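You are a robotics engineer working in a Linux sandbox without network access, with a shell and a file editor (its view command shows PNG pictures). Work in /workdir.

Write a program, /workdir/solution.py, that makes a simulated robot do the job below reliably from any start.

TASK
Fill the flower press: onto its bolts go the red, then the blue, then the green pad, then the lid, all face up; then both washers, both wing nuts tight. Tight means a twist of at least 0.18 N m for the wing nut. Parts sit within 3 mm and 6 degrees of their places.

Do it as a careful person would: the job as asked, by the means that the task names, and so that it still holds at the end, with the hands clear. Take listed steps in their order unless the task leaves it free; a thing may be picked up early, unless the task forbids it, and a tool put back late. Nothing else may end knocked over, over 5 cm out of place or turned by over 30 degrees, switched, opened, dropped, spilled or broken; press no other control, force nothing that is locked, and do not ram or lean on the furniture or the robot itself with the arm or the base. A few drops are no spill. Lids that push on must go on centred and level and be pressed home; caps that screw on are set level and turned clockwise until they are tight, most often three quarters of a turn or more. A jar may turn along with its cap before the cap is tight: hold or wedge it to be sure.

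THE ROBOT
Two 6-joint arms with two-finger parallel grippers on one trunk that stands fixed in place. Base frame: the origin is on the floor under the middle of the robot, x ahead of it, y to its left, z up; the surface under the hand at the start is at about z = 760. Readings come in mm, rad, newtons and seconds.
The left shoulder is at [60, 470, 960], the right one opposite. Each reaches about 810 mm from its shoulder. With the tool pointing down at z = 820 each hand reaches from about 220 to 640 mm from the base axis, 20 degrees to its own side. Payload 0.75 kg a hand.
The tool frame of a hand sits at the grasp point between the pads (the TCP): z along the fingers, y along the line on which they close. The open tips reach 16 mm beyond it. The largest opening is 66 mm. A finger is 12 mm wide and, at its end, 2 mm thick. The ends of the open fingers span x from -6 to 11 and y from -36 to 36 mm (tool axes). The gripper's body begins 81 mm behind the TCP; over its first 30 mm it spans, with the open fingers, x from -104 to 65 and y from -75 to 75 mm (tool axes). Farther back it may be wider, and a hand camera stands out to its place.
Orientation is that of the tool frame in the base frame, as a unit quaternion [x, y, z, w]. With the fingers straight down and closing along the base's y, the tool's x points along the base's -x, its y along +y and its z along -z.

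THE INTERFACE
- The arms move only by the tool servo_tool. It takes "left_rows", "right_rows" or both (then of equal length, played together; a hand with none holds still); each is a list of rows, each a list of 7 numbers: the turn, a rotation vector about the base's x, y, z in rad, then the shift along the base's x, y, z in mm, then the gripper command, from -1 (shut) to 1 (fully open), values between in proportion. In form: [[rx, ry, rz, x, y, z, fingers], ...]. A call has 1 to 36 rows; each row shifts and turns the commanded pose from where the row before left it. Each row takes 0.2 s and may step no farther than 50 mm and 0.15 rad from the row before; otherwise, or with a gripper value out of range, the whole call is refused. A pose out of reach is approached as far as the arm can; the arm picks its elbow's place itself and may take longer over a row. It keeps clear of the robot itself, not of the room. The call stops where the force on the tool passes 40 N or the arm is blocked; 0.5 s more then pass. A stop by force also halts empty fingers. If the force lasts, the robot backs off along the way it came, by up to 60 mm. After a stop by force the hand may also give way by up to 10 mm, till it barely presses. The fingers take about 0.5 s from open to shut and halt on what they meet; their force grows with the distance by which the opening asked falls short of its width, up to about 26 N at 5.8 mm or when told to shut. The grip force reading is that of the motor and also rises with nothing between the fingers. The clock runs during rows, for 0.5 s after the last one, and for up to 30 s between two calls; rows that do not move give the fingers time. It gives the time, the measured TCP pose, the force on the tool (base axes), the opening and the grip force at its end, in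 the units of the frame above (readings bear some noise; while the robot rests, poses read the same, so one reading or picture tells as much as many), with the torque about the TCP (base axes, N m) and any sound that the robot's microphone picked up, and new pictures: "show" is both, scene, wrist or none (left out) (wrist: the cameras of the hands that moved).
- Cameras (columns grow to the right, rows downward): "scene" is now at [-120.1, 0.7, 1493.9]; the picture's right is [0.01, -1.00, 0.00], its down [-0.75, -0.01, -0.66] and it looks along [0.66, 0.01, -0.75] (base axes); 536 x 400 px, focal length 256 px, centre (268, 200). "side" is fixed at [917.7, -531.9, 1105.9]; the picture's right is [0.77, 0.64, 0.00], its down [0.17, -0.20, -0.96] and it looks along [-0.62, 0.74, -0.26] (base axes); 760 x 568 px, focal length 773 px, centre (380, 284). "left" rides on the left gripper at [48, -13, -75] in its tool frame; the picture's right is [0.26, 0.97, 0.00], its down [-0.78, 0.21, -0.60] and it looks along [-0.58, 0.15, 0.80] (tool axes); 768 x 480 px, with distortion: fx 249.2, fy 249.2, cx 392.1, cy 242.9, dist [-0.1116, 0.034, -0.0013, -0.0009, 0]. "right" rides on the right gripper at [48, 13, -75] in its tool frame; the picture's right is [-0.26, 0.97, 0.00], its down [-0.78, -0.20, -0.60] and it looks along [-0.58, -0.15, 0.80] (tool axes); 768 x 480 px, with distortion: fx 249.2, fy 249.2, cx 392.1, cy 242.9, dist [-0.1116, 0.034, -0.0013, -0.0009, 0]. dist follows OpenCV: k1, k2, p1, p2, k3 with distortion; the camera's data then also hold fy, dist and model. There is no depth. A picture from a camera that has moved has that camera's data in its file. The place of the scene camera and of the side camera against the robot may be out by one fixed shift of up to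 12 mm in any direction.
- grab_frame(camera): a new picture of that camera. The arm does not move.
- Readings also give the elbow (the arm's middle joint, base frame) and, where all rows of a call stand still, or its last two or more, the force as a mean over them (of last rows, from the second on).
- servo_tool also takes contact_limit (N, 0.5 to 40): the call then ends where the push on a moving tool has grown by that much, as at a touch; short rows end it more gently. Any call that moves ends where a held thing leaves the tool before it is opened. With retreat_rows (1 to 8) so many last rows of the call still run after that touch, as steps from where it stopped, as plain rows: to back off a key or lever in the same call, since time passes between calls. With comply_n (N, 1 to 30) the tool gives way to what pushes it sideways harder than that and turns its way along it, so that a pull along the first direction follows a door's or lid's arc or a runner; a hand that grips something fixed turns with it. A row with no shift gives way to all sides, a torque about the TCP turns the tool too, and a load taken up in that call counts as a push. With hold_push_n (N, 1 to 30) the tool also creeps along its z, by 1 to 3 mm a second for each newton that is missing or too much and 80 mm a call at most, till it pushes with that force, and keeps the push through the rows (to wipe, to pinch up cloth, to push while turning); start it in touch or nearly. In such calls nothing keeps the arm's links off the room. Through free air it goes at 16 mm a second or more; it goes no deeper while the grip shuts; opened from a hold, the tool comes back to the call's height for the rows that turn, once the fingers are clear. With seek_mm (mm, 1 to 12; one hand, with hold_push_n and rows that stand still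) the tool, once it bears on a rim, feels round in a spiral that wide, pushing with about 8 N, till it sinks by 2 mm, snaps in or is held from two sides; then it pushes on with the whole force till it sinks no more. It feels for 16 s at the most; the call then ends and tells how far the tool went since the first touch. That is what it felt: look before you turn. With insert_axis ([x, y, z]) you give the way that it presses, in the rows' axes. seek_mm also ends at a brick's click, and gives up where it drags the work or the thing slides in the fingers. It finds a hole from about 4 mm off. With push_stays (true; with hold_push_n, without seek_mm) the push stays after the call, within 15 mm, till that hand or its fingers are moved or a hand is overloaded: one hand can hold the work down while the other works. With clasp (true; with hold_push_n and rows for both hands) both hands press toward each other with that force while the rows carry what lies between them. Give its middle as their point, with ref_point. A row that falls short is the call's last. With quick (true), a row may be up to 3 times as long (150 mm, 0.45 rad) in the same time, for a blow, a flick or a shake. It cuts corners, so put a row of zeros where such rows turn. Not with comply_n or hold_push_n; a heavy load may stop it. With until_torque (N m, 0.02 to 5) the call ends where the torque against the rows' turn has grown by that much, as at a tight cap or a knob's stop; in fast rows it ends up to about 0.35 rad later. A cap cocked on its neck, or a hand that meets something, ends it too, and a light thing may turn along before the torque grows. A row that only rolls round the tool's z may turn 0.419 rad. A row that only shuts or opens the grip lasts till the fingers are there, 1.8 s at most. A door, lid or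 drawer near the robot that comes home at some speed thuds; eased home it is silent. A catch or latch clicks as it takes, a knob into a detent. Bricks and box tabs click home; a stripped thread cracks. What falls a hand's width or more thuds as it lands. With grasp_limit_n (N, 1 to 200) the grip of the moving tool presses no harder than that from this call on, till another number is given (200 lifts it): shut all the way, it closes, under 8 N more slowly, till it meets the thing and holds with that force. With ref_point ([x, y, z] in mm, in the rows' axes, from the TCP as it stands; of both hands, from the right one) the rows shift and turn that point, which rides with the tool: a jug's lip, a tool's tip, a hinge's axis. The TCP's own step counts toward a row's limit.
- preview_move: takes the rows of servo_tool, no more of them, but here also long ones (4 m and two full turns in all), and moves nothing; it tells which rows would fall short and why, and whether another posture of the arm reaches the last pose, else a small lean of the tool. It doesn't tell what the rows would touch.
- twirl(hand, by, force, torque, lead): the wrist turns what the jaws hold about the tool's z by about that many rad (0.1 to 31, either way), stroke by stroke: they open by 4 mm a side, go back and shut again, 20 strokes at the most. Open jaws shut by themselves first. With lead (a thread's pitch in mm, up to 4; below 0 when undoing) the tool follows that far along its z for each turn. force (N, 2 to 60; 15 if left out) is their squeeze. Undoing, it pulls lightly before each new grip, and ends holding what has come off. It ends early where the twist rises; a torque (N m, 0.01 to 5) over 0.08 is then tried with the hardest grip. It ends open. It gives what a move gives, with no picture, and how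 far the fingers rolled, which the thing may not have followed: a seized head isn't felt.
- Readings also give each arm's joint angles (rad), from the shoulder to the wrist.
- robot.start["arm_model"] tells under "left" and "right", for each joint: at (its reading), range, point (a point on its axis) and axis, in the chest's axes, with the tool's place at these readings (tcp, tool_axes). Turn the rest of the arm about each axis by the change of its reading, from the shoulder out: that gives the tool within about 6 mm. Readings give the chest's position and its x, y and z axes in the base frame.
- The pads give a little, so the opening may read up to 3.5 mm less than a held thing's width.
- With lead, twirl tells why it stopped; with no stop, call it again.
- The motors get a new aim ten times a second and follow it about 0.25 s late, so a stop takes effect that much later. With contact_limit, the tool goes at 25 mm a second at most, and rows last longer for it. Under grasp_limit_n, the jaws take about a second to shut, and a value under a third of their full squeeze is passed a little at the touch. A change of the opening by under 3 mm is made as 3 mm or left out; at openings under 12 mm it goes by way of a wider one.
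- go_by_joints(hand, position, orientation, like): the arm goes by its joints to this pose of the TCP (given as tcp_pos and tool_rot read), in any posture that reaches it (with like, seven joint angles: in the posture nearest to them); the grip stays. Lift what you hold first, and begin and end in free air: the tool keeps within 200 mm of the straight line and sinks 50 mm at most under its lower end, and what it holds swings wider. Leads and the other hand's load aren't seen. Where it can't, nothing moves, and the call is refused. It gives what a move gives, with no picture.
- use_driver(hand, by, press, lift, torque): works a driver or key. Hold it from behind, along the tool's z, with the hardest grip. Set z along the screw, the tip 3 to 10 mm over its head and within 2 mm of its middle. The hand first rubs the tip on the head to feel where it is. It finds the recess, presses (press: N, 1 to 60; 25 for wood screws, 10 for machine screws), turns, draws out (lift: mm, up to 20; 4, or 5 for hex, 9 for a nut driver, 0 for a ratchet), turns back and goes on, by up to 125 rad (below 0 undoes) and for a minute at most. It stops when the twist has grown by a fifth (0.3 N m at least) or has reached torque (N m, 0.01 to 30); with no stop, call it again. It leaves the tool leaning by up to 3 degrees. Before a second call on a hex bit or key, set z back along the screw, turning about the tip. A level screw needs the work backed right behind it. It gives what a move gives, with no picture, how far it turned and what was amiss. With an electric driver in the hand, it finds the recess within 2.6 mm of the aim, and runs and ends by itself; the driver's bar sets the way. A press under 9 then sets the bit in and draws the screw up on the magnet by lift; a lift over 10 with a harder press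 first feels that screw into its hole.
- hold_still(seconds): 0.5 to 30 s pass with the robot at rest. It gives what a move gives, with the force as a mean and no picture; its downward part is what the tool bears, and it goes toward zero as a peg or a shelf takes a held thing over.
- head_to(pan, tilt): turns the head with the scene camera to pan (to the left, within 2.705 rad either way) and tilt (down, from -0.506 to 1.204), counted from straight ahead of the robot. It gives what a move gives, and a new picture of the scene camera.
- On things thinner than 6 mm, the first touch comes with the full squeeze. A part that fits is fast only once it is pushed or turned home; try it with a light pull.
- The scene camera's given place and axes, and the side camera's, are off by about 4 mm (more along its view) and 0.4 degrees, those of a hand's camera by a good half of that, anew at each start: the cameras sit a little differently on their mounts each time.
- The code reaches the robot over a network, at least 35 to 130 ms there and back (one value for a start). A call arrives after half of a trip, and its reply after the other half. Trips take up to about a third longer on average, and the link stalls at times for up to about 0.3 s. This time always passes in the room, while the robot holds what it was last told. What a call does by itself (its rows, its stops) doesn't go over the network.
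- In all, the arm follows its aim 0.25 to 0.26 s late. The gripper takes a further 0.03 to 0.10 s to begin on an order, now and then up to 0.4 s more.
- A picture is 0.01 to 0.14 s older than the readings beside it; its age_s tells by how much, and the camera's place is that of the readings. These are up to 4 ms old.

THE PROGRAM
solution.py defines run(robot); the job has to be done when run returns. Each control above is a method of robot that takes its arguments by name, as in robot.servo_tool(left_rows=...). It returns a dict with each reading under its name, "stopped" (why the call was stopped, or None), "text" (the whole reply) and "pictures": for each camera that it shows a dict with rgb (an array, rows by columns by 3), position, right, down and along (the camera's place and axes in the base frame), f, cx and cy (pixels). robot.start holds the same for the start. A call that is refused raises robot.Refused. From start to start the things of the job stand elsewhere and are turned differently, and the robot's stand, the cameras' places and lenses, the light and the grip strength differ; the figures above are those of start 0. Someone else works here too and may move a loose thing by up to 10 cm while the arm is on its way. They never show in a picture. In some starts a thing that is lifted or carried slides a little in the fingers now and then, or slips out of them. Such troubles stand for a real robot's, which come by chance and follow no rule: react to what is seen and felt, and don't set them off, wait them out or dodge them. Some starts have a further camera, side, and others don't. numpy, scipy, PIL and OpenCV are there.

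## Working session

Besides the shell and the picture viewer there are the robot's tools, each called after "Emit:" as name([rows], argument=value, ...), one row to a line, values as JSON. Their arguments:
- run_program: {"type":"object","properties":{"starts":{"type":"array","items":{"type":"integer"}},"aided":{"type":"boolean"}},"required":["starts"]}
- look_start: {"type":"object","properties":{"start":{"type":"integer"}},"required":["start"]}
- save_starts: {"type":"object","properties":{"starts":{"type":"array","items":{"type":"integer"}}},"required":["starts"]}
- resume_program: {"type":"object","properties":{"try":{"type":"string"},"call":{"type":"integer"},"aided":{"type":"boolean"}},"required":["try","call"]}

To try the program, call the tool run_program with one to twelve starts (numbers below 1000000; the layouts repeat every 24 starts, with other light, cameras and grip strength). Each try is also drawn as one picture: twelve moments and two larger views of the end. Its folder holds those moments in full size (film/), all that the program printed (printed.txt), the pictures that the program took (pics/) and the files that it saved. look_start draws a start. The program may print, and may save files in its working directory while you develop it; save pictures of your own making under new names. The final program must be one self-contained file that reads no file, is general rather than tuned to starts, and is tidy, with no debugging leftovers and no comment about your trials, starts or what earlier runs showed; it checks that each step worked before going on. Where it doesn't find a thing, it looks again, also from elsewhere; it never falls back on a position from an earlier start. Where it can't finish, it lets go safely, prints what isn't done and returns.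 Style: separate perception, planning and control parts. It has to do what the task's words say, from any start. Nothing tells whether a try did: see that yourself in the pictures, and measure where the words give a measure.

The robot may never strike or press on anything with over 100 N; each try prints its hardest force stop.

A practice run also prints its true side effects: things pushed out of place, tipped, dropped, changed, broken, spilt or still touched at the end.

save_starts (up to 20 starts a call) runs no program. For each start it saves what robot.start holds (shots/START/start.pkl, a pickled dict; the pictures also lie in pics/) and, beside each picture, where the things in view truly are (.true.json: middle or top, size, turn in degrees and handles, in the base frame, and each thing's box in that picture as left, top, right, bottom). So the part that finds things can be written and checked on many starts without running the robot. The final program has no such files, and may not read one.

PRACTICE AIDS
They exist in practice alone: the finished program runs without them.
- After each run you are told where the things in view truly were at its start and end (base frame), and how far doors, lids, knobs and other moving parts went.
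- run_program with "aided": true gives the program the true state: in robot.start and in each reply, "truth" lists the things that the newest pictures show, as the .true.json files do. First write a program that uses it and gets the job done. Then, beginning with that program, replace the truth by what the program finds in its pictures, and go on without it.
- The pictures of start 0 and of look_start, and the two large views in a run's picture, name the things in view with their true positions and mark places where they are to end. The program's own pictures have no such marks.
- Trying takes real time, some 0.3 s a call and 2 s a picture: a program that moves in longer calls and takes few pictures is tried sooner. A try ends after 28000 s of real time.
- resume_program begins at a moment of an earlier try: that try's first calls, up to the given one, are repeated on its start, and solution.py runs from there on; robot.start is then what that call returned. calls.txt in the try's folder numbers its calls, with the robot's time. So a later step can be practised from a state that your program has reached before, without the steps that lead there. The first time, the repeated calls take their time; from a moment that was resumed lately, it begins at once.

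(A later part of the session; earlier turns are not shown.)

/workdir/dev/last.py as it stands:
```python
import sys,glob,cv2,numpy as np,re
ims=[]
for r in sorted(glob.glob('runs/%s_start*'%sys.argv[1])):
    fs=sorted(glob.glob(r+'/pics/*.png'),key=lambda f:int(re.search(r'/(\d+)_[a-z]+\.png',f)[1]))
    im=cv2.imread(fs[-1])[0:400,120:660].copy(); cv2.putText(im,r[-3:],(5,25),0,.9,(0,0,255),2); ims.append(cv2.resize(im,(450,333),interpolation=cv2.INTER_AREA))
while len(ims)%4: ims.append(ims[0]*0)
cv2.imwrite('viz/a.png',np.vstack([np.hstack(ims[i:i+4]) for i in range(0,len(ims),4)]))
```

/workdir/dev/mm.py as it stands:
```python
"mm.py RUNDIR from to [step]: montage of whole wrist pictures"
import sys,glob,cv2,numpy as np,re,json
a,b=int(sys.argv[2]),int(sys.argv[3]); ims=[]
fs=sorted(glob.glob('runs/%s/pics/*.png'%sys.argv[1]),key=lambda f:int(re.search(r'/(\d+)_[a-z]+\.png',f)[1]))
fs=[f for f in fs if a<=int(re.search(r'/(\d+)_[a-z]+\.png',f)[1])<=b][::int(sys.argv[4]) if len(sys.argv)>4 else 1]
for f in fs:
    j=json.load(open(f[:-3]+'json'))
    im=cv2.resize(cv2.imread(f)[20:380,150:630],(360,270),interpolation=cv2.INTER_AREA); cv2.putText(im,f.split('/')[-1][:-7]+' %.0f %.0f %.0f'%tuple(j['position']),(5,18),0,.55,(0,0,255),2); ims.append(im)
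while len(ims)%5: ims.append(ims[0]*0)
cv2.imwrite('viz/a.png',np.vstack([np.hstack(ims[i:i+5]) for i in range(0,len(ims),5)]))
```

Emit:
run_program(starts=[265,266,267,268,269,270,271,272,273,274,275,277])

```text
start 265: the program ran to its end; ended at 1742 s after 919 calls; force stops 0; side effects: none; picture: runs/070_start265/film.png
truly, at the start (base frame, mm): flower press base middle [460.0, 101.0, 794.0], turned -90.0 degrees; poppy pad middle [293.0, -7.0, 777.0], turned -93.0 degrees; cornflower pad middle [383.0, 202.0, 777.0], turned -93.0 degrees; blotter pad middle [305.0, 207.0, 777.0], turned -93.0 degrees; flower press lid middle [370.0, -90.0, 777.0], turned -81.0 degrees; thick washer middle [479.0, 252.0, 763.0], turned -89.0 degrees; thick washer middle [453.0, -56.0, 763.0], turned -116.0 degrees; wing nut middle [488.0, 269.0, 766.0], turned 159.0 degrees; wing nut middle [465.0, -110.0, 766.0], turned -2.0 degrees; drying board middle [338.0, 98.0, 766.0], turned -93.0 degrees
truly, at the end (base frame, mm): flower press base middle [461.0, 102.0, 794.0], turned -89.0 degrees; poppy pad middle [461.0, 102.0, 778.0], turned -89.0 degrees; cornflower pad middle [461.0, 101.0, 787.0], turned 91.0 degrees; blotter pad middle [461.0, 103.0, 796.0], turned 91.0 degrees; flower press lid middle [460.0, 103.0, 807.0], turned -89.0 degrees; thick washer middle [460.0, 177.0, 816.0], turned -163.0 degrees; thick washer middle [463.0, 28.0, 816.0], turned -66.0 degrees; wing nut middle [460.0, 176.0, 829.0], turned -68.0 degrees; wing nut middle [462.0, 28.0, 829.0], turned 37.0 degrees; round brush middle [564.0, -475.0, 775.0], turned 90.0 degrees; drying board middle [338.0, 98.0, 766.0], turned -93.0 degrees
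truly, parts that move: sketchbook cover turns from 0 (shut) to 180 (open) degrees: 180 at the start, 180 to 180 on the way, 180 at the end; painted page turns from 0 (shut) to 180 (open) degrees: -0 at the start, -0 to -0 on the way, -0 at the end
Setback in 'put the left washer on': stopped in row 28 (left hand): the held thing left the tool; the commanded pose is now the measured one
Setback in 'stand the wing nuts up': the wing nut has slipped
The press is filled and both wing nuts are tight.

start 266: the program ran to its end; ended at 1756 s after 869 calls; force stops 0; side effects: none; picture: runs/070_start266/film.png
truly, at the start (base frame, mm): flower press base middle [492.0, 62.0, 794.0], turned -90.0 degrees; poppy pad middle [338.0, -45.0, 777.0], turned -90.0 degrees; cornflower pad middle [416.0, 169.0, 777.0], turned -90.0 degrees; blotter pad middle [338.0, 169.0, 777.0], turned -90.0 degrees; flower press lid middle [496.0, -210.0, 766.0], turned -84.0 degrees; thick washer middle [521.0, 202.0, 763.0], turned -75.0 degrees; thick washer middle [426.0, -203.0, 763.0], turned 66.0 degrees; wing nut middle [666.0, 52.0, 766.0], turned -43.0 degrees; wing nut middle [516.0, -56.0, 766.0], turned -30.0 degrees; drying board middle [377.0, 62.0, 766.0], turned -90.0 degrees
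truly, at the end (base frame, mm): flower press base middle [494.0, 63.0, 794.0], turned -91.0 degrees; poppy pad middle [495.0, 62.0, 778.0], turned -91.0 degrees; cornflower pad middle [495.0, 63.0, 787.0], turned 90.0 degrees; blotter pad middle [494.0, 63.0, 796.0], turned 90.0 degrees; flower press lid middle [494.0, 63.0, 807.0], turned 90.0 degrees; thick washer middle [495.0, 137.0, 816.0], turned -90.0 degrees; thick washer middle [494.0, -10.0, 816.0], turned 142.0 degrees; wing nut middle [495.0, 137.0, 829.0], turned -54.0 degrees; wing nut middle [494.0, -11.0, 829.0], turned -160.0 degrees; round brush middle [614.0, -525.0, 775.0], turned 90.0 degrees
truly, parts that move: sketchbook cover turns from 0 (shut) to 180 (open) degrees: 180 at the start, 180 to 180 on the way, 180 at the end; painted page turns from 0 (shut) to 180 (open) degrees: -0 at the start, -0 to -0 on the way, -0 at the end
Setback in 'put the lid on': the lid is no longer where it was
The press is filled and both wing nuts are tight.

start 267: the program ran to its end; ended at 1869 s after 934 calls; force stops 0; side effects: none; picture: runs/070_start267/film.png
truly, at the start (base frame, mm): flower press base middle [442.0, 112.0, 794.0], turned -90.0 degrees; poppy pad middle [285.0, 7.0, 777.0], turned -91.0 degrees; cornflower pad middle [368.0, 219.0, 777.0], turned -91.0 degrees; blotter pad middle [290.0, 221.0, 777.0], turned -91.0 degrees; flower press lid middle [440.0, -62.0, 776.0], turned -180.0 degrees; thick washer middle [432.0, -25.0, 763.0], turned -101.0 degrees; wing nut middle [520.0, 60.0, 766.0], turned 85.0 degrees; wing nut middle [444.0, -130.0, 766.0], turned -64.0 degrees; drying board middle [327.0, 113.0, 766.0], turned -91.0 degrees
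truly, at the end (base frame, mm): flower press base middle [442.0, 115.0, 794.0], turned -90.0 degrees; poppy pad middle [442.0, 114.0, 778.0], turned -90.0 degrees; cornflower pad middle [443.0, 114.0, 787.0], turned 90.0 degrees; blotter pad middle [443.0, 114.0, 796.0], turned 91.0 degrees; flower press lid middle [442.0, 115.0, 807.0], turned -89.0 degrees; thick washer middle [443.0, 41.0, 816.0], turned -54.0 degrees; thick washer middle [442.0, 188.0, 816.0], turned 114.0 degrees; wing nut middle [442.0, 189.0, 829.0], turned -42.0 degrees; wing nut middle [443.0, 41.0, 829.0], turned -136.0 degrees; round brush middle [564.0, -475.0, 775.0], turned 90.0 degrees; drying board middle [327.0, 113.0, 766.0], turned -91.0 degrees
truly, parts that move: sketchbook cover turns from 0 (shut) to 180 (open) degrees: 180 at the start, 180 to 180 on the way, 180 at the end; painted page turns from 0 (shut) to 180 (open) degrees: -0 at the start, -0 to -0 on the way, -0 at the end
Setback in 'stand the wing nuts up': the wing nut is no longer where it was
The press is filled and both wing nuts are tight.

start 268: the program ran to its end; ended at 1522 s after 815 calls; force stops 0; side effects: none; picture: runs/070_start268/film.png
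truly, at the start (base frame, mm): flower press base middle [471.0, 91.0, 794.0], turned -79.0 degrees; poppy pad middle [286.0, -11.0, 777.0], turned -88.0 degrees; cornflower pad middle [358.0, 205.0, 777.0], turned -88.0 degrees; blotter pad middle [280.0, 203.0, 777.0], turned -88.0 degrees; flower press lid middle [364.0, -9.0, 779.0], turned -88.0 degrees; thick washer middle [445.0, 247.0, 763.0], turned -139.0 degrees; thick washer middle [452.0, -32.0, 763.0], turned -74.0 degrees; wing nut middle [559.0, 172.0, 766.0], turned -142.0 degrees; wing nut middle [462.0, -87.0, 766.0], turned -73.0 degrees; drying board middle [322.0, 97.0, 766.0], turned -88.0 degrees
truly, at the end (base frame, mm): flower press base middle [465.0, 94.0, 794.0], turned -79.0 degrees; poppy pad middle [465.0, 94.0, 778.0], turned -80.0 degrees; cornflower pad middle [465.0, 93.0, 787.0], turned 101.0 degrees; blotter pad middle [466.0, 93.0, 796.0], turned 101.0 degrees; flower press lid middle [466.0, 93.0, 807.0], turned -79.0 degrees; thick washer middle [452.0, 166.0, 816.0], turned -146.0 degrees; thick washer middle [478.0, 22.0, 816.0], turned -102.0 degrees; wing nut middle [452.0, 166.0, 829.0], turned 128.0 degrees; wing nut middle [479.0, 21.0, 829.0], turned -130.0 degrees; round brush middle [564.0, -475.0, 775.0], turned 90.0 degrees; drying board middle [322.0, 97.0, 766.0], turned -88.0 degrees
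truly, parts that move: sketchbook cover turns from 0 (shut) to 180 (open) degrees: 180 at the start, 180 to 180 on the way, 180 at the end; painted page turns from 0 (shut) to 180 (open) degrees: -0 at the start, -0 to -0 on the way, -0 at the end
The press is filled and both wing nuts are tight.

start 269: the program ran to its end; ended at 1701 s after 932 calls; force stops 0; side effects: none; picture: runs/070_start269/film.png
truly, at the start (base frame, mm): flower press base middle [522.0, 56.0, 794.0], turned -85.0 degrees; poppy pad middle [329.0, -37.0, 777.0], turned -91.0 degrees; cornflower pad middle [412.0, 175.0, 777.0], turned -91.0 degrees; blotter pad middle [334.0, 177.0, 777.0], turned -91.0 degrees; flower press lid middle [407.0, -39.0, 779.0], turned -91.0 degrees; thick washer middle [523.0, 195.0, 763.0], turned -70.0 degrees; thick washer middle [403.0, -183.0, 763.0], turned -102.0 degrees; wing nut middle [595.0, 251.0, 766.0], turned 141.0 degrees; wing nut middle [497.0, -137.0, 769.0], turned -14.0 degrees; drying board middle [371.0, 69.0, 766.0], turned -91.0 degrees
truly, at the end (base frame, mm): flower press base middle [520.0, 56.0, 794.0], turned -84.0 degrees; poppy pad middle [520.0, 55.0, 778.0], turned -84.0 degrees; cornflower pad middle [520.0, 56.0, 787.0], turned 96.0 degrees; blotter pad middle [521.0, 55.0, 796.0], turned 96.0 degrees; flower press lid middle [520.0, 57.0, 807.0], turned -84.0 degrees; thick washer middle [513.0, 129.0, 816.0], turned -81.0 degrees; thick washer middle [528.0, -19.0, 816.0], turned -32.0 degrees; wing nut middle [513.0, 129.0, 829.0], turned 135.0 degrees; wing nut middle [528.0, -18.0, 829.0], turned 69.0 degrees; round brush middle [614.0, -525.0, 775.0], turned 90.0 degrees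; drying board middle [371.0, 69.0, 766.0], turned -91.0 degrees
truly, parts that move: sketchbook cover turns from 0 (shut) to 180 (open) degrees: 180 at the start, 180 to 180 on the way, 180 at the end; painted page turns from 0 (shut) to 180 (open) degrees: -0 at the start, -0 to -0 on the way, -0 at the end; top art cabinet drawer slides from 0 (shut) to 415 (open) mm: 0 at the start, 0 to 0 on the way, 0 at the end
The press is filled and both wing nuts are tight.

start 270: the program ran to its end; ended at 1672 s after 852 calls; force stops 0; side effects: none; picture: runs/070_start270/film.png
truly, at the start (base frame, mm): flower press base middle [469.0, 64.0, 794.0], turned -109.0 degrees; poppy pad middle [283.0, -51.0, 777.0], turned -89.0 degrees; cornflower pad middle [358.0, 164.0, 777.0], turned -89.0 degrees; blotter pad middle [280.0, 163.0, 777.0], turned -89.0 degrees; flower press lid middle [361.0, -50.0, 779.0], turned -89.0 degrees; thick washer middle [431.0, 190.0, 763.0], turned 176.0 degrees; thick washer middle [429.0, -99.0, 763.0], turned -88.0 degrees; wing nut middle [475.0, 232.0, 766.0], turned -108.0 degrees; wing nut middle [424.0, -236.0, 766.0], turned 32.0 degrees; drying board middle [320.0, 56.0, 766.0], turned -89.0 degrees; sketch block middle [775.0, 140.0, 764.0], turned -95.0 degrees
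truly, at the end (base frame, mm): flower press base middle [464.0, 64.0, 794.0], turned -108.0 degrees; poppy pad middle [464.0, 63.0, 778.0], turned -108.0 degrees; cornflower pad middle [464.0, 65.0, 787.0], turned 72.0 degrees; blotter pad middle [464.0, 64.0, 796.0], turned 72.0 degrees; flower press lid middle [464.0, 65.0, 807.0], turned -108.0 degrees; thick washer middle [487.0, 134.0, 816.0], turned 169.0 degrees; thick washer middle [442.0, -6.0, 816.0], turned -75.0 degrees; wing nut middle [487.0, 135.0, 829.0], turned -47.0 degrees; wing nut middle [441.0, -6.0, 829.0], turned 53.0 degrees; round brush middle [564.0, -525.0, 775.0], turned 90.0 degrees; drying board middle [320.0, 56.0, 766.0], turned -89.0 degrees
truly, parts that move: sketchbook cover turns from 0 (shut) to 180 (open) degrees: 180 at the start, 180 to 180 on the way, 180 at the end; painted page turns from 0 (shut) to 180 (open) degrees: -0 at the start, -0 to -0 on the way, -0 at the end
The press is filled and both wing nuts are tight.

start 271: the program ran to its end; ended at 1889 s after 956 calls; force stops 0; side effects: none; picture: runs/070_start271/film.png
truly, at the start (base frame, mm): flower press base middle [518.0, 42.0, 794.0], turned -75.0 degrees; poppy pad middle [338.0, -45.0, 777.0], turned -90.0 degrees; cornflower pad middle [416.0, 169.0, 777.0], turned -90.0 degrees; blotter pad middle [338.0, 169.0, 777.0], turned -90.0 degrees; flower press lid middle [416.0, -45.0, 779.0], turned -90.0 degrees; thick washer middle [488.0, 189.0, 763.0], turned 77.0 degrees; thick washer middle [516.0, -155.0, 763.0], turned -161.0 degrees; wing nut middle [624.0, 199.0, 766.0], turned 67.0 degrees; wing nut middle [408.0, -205.0, 766.0], turned 172.0 degrees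; drying board middle [377.0, 62.0, 766.0], turned -90.0 degrees
truly, at the end (base frame, mm): flower press base middle [517.0, 41.0, 794.0], turned -76.0 degrees; poppy pad middle [517.0, 41.0, 778.0], turned -76.0 degrees; cornflower pad middle [517.0, 42.0, 787.0], turned 104.0 degrees; blotter pad middle [518.0, 41.0, 796.0], turned 104.0 degrees; flower press lid middle [518.0, 41.0, 807.0], turned -76.0 degrees; thick washer middle [499.0, 113.0, 816.0], turned 65.0 degrees; thick washer middle [534.0, -30.0, 816.0], turned -117.0 degrees; wing nut middle [499.0, 113.0, 829.0], turned -33.0 degrees; wing nut middle [534.0, -30.0, 829.0], turned 63.0 degrees; round brush middle [614.0, -525.0, 775.0], turned 90.0 degrees
truly, parts that move: sketchbook cover turns from 0 (shut) to 180 (open) degrees: 180 at the start, 180 to 180 on the way, 180 at the end; painted page turns from 0 (shut) to 180 (open) degrees: -0 at the start, -0 to -0 on the way, -0 at the end
Setback in 'put the blue pad on': stopped in row 18 (left hand): the held thing left the tool; the commanded pose is now the measured one
The press is filled and both wing nuts are tight.

start 272: the program ran to its end; ended at 1754 s after 925 calls; force stops 0; side effects: none; picture: runs/070_start272/film.png
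truly, at the start (base frame, mm): flower press base middle [497.0, 56.0, 794.0], turned -92.0 degrees; poppy pad middle [335.0, -53.0, 777.0], turned -91.0 degrees; cornflower pad middle [417.0, 160.0, 777.0], turned -91.0 degrees; blotter pad middle [339.0, 161.0, 777.0], turned -91.0 degrees; flower press lid middle [418.0, -188.0, 773.0], turned 94.0 degrees; thick washer middle [493.0, 198.0, 763.0], turned 33.0 degrees; thick washer middle [489.0, -68.0, 763.0], turned -79.0 degrees; wing nut middle [598.0, 65.0, 766.0], turned -53.0 degrees; wing nut middle [521.0, -161.0, 769.0], turned -14.0 degrees; drying board middle [376.0, 54.0, 766.0], turned -91.0 degrees
truly, at the end (base frame, mm): flower press base middle [495.0, 59.0, 794.0], turned -92.0 degrees; poppy pad middle [495.0, 58.0, 778.0], turned -92.0 degrees; cornflower pad middle [496.0, 59.0, 787.0], turned -92.0 degrees; blotter pad middle [496.0, 59.0, 796.0], turned 88.0 degrees; flower press lid middle [496.0, 60.0, 807.0], turned -92.0 degrees; thick washer middle [498.0, 132.0, 816.0], turned 34.0 degrees; thick washer middle [493.0, -15.0, 816.0], turned -115.0 degrees; wing nut middle [498.0, 133.0, 829.0], turned 93.0 degrees; wing nut middle [492.0, -15.0, 829.0], turned 26.0 degrees; round brush middle [614.0, -525.0, 775.0], turned 90.0 degrees
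truly, parts that move: sketchbook cover turns from 0 (shut) to 180 (open) degrees: 180 at the start, 180 to 180 on the way, 180 at the end; painted page turns from 0 (shut) to 180 (open) degrees: -0 at the start, -0 to -0 on the way, -0 at the end
The press is filled and both wing nuts are tight.

start 273: the program ran to its end; ended at 1410 s after 731 calls; force stops 0; side effects: none; picture: runs/070_start273/film.png
truly, at the start (base frame, mm): flower press base middle [456.0, 81.0, 794.0], turned 88.0 degrees; poppy pad middle [281.0, 1.0, 777.0], turned -91.0 degrees; cornflower pad middle [363.0, 214.0, 777.0], turned -91.0 degrees; blotter pad middle [285.0, 215.0, 777.0], turned -91.0 degrees; flower press lid middle [359.0, 0.0, 779.0], turned -91.0 degrees; thick washer middle [459.0, 249.0, 763.0], turned 152.0 degrees; thick washer middle [425.0, -47.0, 763.0], turned -117.0 degrees; wing nut middle [519.0, 107.0, 766.0], turned 105.0 degrees; wing nut middle [444.0, -117.0, 766.0], turned 26.0 degrees; drying board middle [322.0, 107.0, 766.0], turned -91.0 degrees; sketchbook cover middle [699.0, -240.0, 762.0], turned to 180.0 degrees (shut 0.0, open 180.0)
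truly, at the end (base frame, mm): flower press base middle [458.0, 75.0, 794.0], turned 86.0 degrees; poppy pad middle [458.0, 74.0, 778.0], turned -94.0 degrees; cornflower pad middle [458.0, 74.0, 787.0], turned 86.0 degrees; blotter pad middle [458.0, 75.0, 796.0], turned 86.0 degrees; flower press lid middle [459.0, 74.0, 807.0], turned -94.0 degrees; thick washer middle [463.0, 149.0, 816.0], turned 134.0 degrees; thick washer middle [454.0, 2.0, 816.0], turned -149.0 degrees; wing nut middle [463.0, 149.0, 829.0], turned -52.0 degrees; wing nut middle [453.0, 2.0, 829.0], turned -140.0 degrees; round brush middle [564.0, -475.0, 775.0], turned 90.0 degrees; drying board middle [322.0, 107.0, 766.0], turned -91.0 degrees
truly, parts that move: sketchbook cover turns from 0 (shut) to 180 (open) degrees: 180 at the start, 180 to 180 on the way, 180 at the end; painted page turns from 0 (shut) to 180 (open) degrees: -0 at the start, -0 to -0 on the way, -0 at the end
The press is filled and both wing nuts are tight.

start 274: the program ran to its end; ended at 1818 s after 913 calls; force stops 0; side effects: none; picture: runs/070_start274/film.png
truly, at the start (base frame, mm): flower press base middle [511.0, 24.0, 794.0], turned -90.0 degrees; poppy pad middle [341.0, -34.0, 777.0], turned -88.0 degrees; cornflower pad middle [410.0, 183.0, 777.0], turned -88.0 degrees; blotter pad middle [332.0, 180.0, 777.0], turned -88.0 degrees; flower press lid middle [419.0, -31.0, 779.0], turned -88.0 degrees; thick washer middle [524.0, 159.0, 763.0], turned -84.0 degrees; thick washer middle [338.0, -169.0, 763.0], turned -156.0 degrees; wing nut middle [589.0, 252.0, 766.0], turned 108.0 degrees; wing nut middle [484.0, -170.0, 766.0], turned 26.0 degrees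; drying board middle [376.0, 75.0, 766.0], turned -88.0 degrees
truly, at the end (base frame, mm): flower press base middle [502.0, 28.0, 794.0], turned -89.0 degrees; poppy pad middle [502.0, 28.0, 778.0], turned -89.0 degrees; cornflower pad middle [501.0, 28.0, 787.0], turned 90.0 degrees; blotter pad middle [502.0, 28.0, 796.0], turned 90.0 degrees; flower press lid middle [501.0, 28.0, 807.0], turned -90.0 degrees; thick washer middle [501.0, 102.0, 816.0], turned -100.0 degrees; thick washer middle [502.0, -45.0, 816.0], turned 126.0 degrees; wing nut middle [501.0, 102.0, 829.0], turned -49.0 degrees; wing nut middle [502.0, -46.0, 829.0], turned -151.0 degrees; round brush middle [614.0, -525.0, 775.0], turned 90.0 degrees; drying board middle [376.0, 75.0, 766.0], turned -88.0 degrees
truly, parts that move: sketchbook cover turns from 0 (shut) to 180 (open) degrees: 180 at the start, 180 to 180 on the way, 180 at the end; painted page turns from 0 (shut) to 180 (open) degrees: -0 at the start, -0 to -0 on the way, -0 at the end; top art cabinet drawer slides from 0 (shut) to 415 (open) mm: 0 at the start, 0 to 0 on the way, 0 at the end
Setback in 'put the right washer on': the press is no longer where it was
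The press is filled and both wing nuts are tight.

start 275: the program ran to its end; ended at 1680 s after 840 calls; force stops 0; side effects: none; picture: runs/070_start275/film.png
truly, at the start (base frame, mm): flower press base middle [491.0, 126.0, 794.0], turned -88.0 degrees; poppy pad middle [338.0, 5.0, 777.0], turned -90.0 degrees; cornflower pad middle [416.0, 219.0, 777.0], turned -90.0 degrees; blotter pad middle [338.0, 219.0, 777.0], turned -90.0 degrees; flower press lid middle [416.0, 5.0, 779.0], turned -90.0 degrees; thick washer middle [502.0, 257.0, 763.0], turned -91.0 degrees; thick washer middle [430.0, -197.0, 763.0], turned -153.0 degrees; wing nut middle [593.0, 193.0, 766.0], turned 82.0 degrees; wing nut middle [497.0, -67.0, 766.0], turned -140.0 degrees; drying board middle [377.0, 112.0, 766.0], turned -90.0 degrees; sketchbook cover middle [749.0, -240.0, 762.0], turned to 180.0 degrees (shut 0.0, open 180.0); round brush middle [614.0, -475.0, 775.0], turned 90.0 degrees
truly, at the end (base frame, mm): flower press base middle [487.0, 128.0, 794.0], turned -88.0 degrees; poppy pad middle [487.0, 130.0, 778.0], turned -88.0 degrees; cornflower pad middle [487.0, 129.0, 787.0], turned 92.0 degrees; blotter pad middle [487.0, 130.0, 796.0], turned 92.0 degrees; flower press lid middle [486.0, 128.0, 807.0], turned -88.0 degrees; thick washer middle [484.0, 202.0, 816.0], turned -50.0 degrees; thick washer middle [490.0, 55.0, 816.0], turned -33.0 degrees; wing nut middle [484.0, 202.0, 829.0], turned -31.0 degrees; wing nut middle [489.0, 55.0, 829.0], turned 38.0 degrees; drying board middle [377.0, 112.0, 766.0], turned -90.0 degrees; round brush middle [614.0, -475.0, 775.0], turned 90.0 degrees
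truly, parts that move: sketchbook cover turns from 0 (shut) to 180 (open) degrees: 180 at the start, 180 to 180 on the way, 180 at the end; painted page turns from 0 (shut) to 180 (open) degrees: -0 at the start, -0 to -0 on the way, -0 at the end
The press is filled and both wing nuts are tight.

start 277: the program ran to its end; ended at 1714 s after 877 calls; force stops 0; side effects: none; picture: runs/070_start277/film.png
truly, at the start (base frame, mm): flower press base middle [500.0, 61.0, 794.0], turned -95.0 degrees; poppy pad middle [332.0, -35.0, 777.0], turned -92.0 degrees; cornflower pad middle [418.0, 176.0, 777.0], turned -92.0 degrees; blotter pad middle [340.0, 179.0, 777.0], turned -92.0 degrees; flower press lid middle [410.0, -38.0, 779.0], turned -92.0 degrees; thick washer middle [482.0, -67.0, 763.0], turned 120.0 degrees; thick washer middle [492.0, -136.0, 763.0], turned -100.0 degrees; wing nut middle [635.0, 189.0, 766.0], turned -13.0 degrees; wing nut middle [486.0, -174.0, 766.0], turned 8.0 degrees; drying board middle [375.0, 71.0, 766.0], turned -92.0 degrees; sketchbook cover middle [749.0, -290.0, 762.0], turned to 180.0 degrees (shut 0.0, open 180.0)
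truly, at the end (base frame, mm): flower press base middle [494.0, 63.0, 794.0], turned -96.0 degrees; poppy pad middle [494.0, 62.0, 778.0], turned -96.0 degrees; cornflower pad middle [495.0, 62.0, 787.0], turned 83.0 degrees; blotter pad middle [494.0, 62.0, 796.0], turned 83.0 degrees; flower press lid middle [495.0, 64.0, 807.0], turned -96.0 degrees; thick washer middle [503.0, 136.0, 816.0], turned 38.0 degrees; thick washer middle [487.0, -10.0, 816.0], turned -152.0 degrees; wing nut middle [503.0, 136.0, 829.0], turned -36.0 degrees; wing nut middle [486.0, -11.0, 829.0], turned -131.0 degrees; round brush middle [614.0, -525.0, 775.0], turned 90.0 degrees; drying board middle [375.0, 71.0, 766.0], turned -92.0 degrees
truly, parts that move: sketchbook cover turns from 0 (shut) to 180 (open) degrees: 180 at the start, 180 to 180 on the way, 180 at the end; painted page turns from 0 (shut) to 180 (open) degrees: -0 at the start, -0 to -0 on the way, -0 at the end
The press is filled and both wing nuts are tight.
```

```bash
cd /workdir && python3 dev/last.py 070 && cp viz/a.png viz/end070.png; md5sum solution.py runs/070_start277/solution.py; grep -n -i "left the tool\|stopped" runs/070_start271/calls.txt | head; grep -n "TIGHT" solution.py | head; python3 dev/mm.py 070_start271 118 215
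```

```text
d80a790bfe383069e2d6d70f6152bf0c  solution.py
d80a790bfe383069e2d6d70f6152bf0c  runs/070_start277/solution.py
2324:TIGHT_READING = 0.33                # N m at the wrist: the 0.18 asked for, the joint's friction and a margin
2637:            firm = firm + 1 if arm.torque[2] > TIGHT_READING - 0.04 else 0
2638:            if arm.torque[2] > TIGHT_READING and (firm > 1 or arm.twist > TIGHT_READING):
```

View /workdir/viz/end070.png

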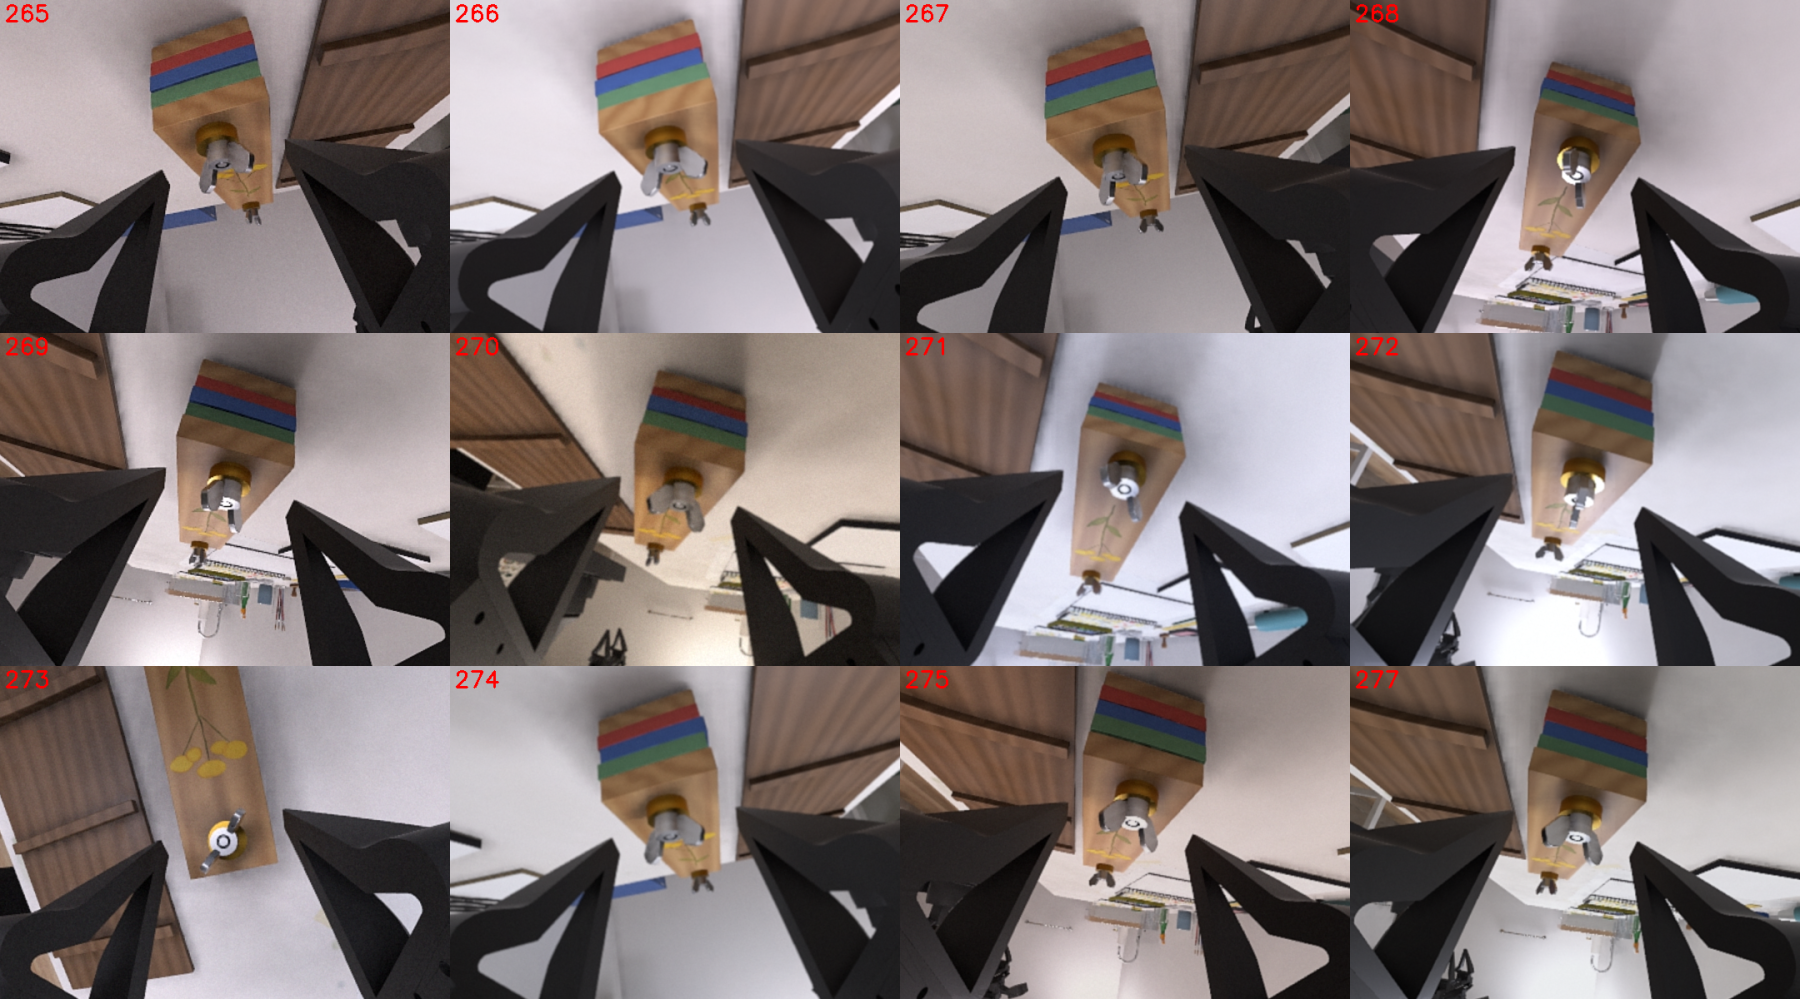

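View /workdir/viz/a.png

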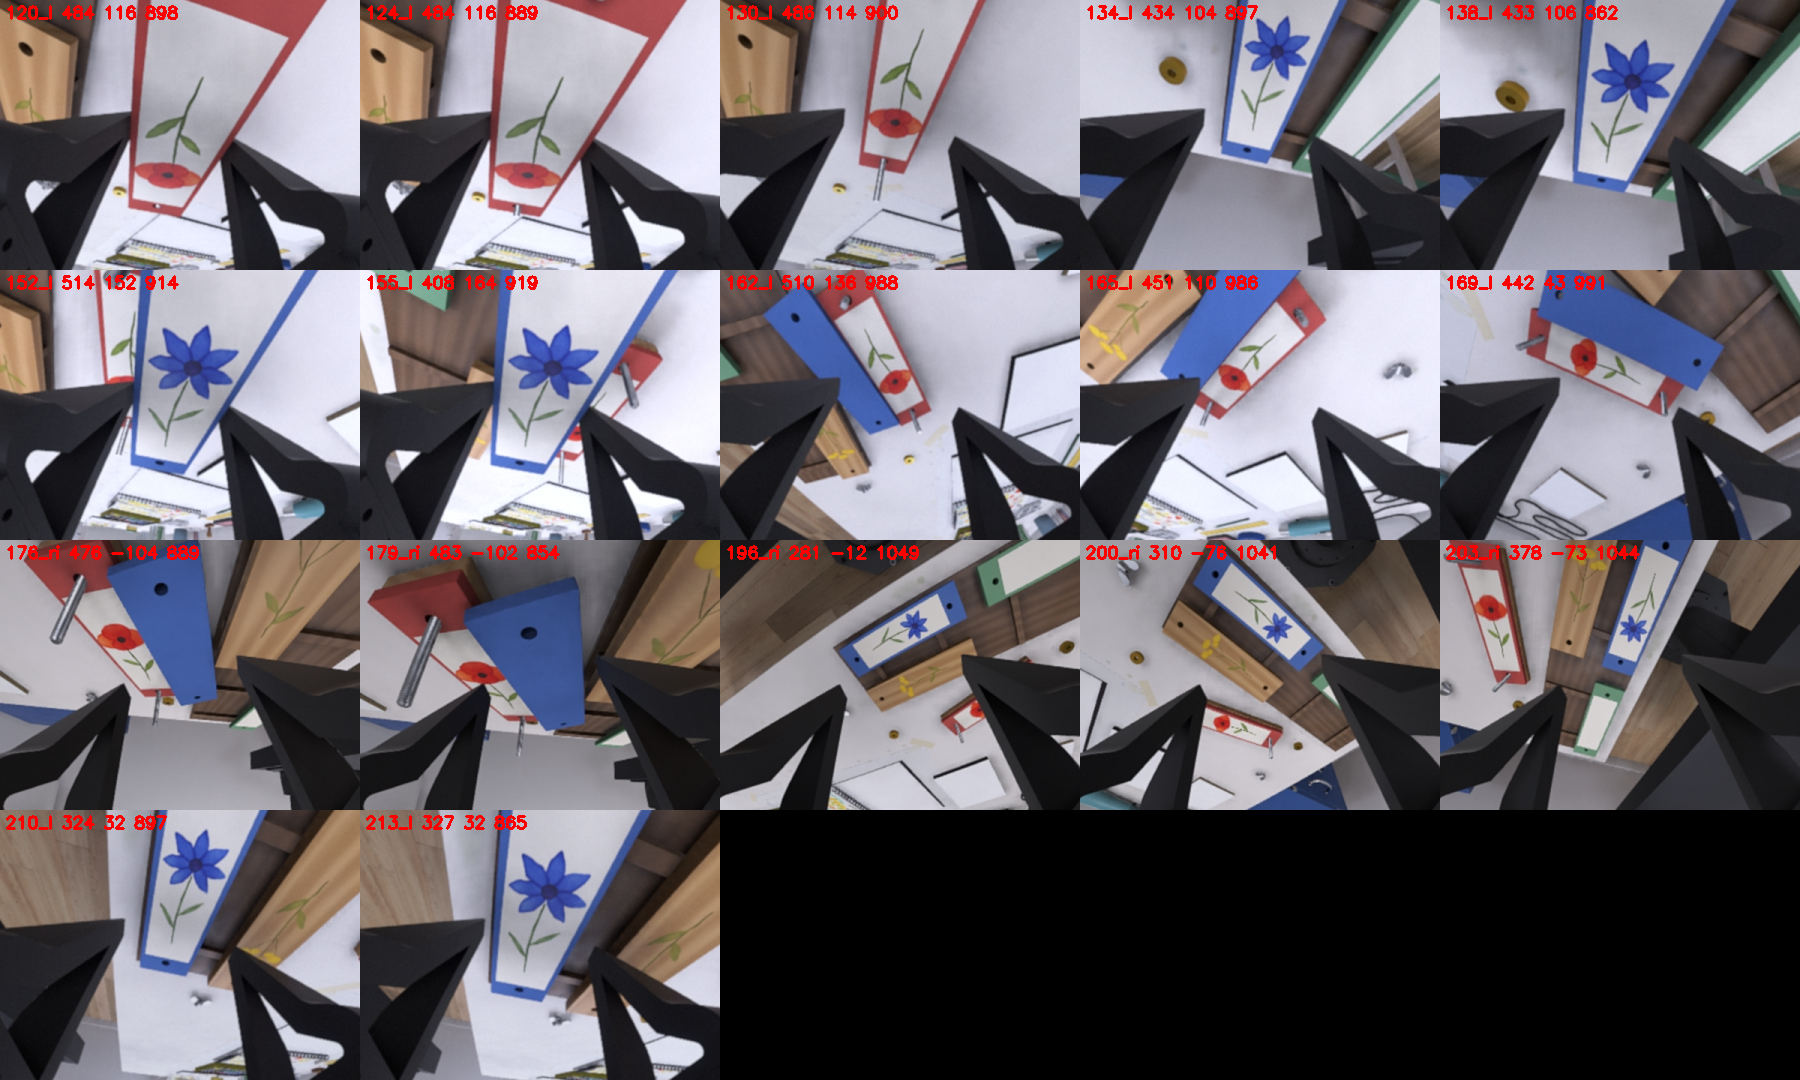

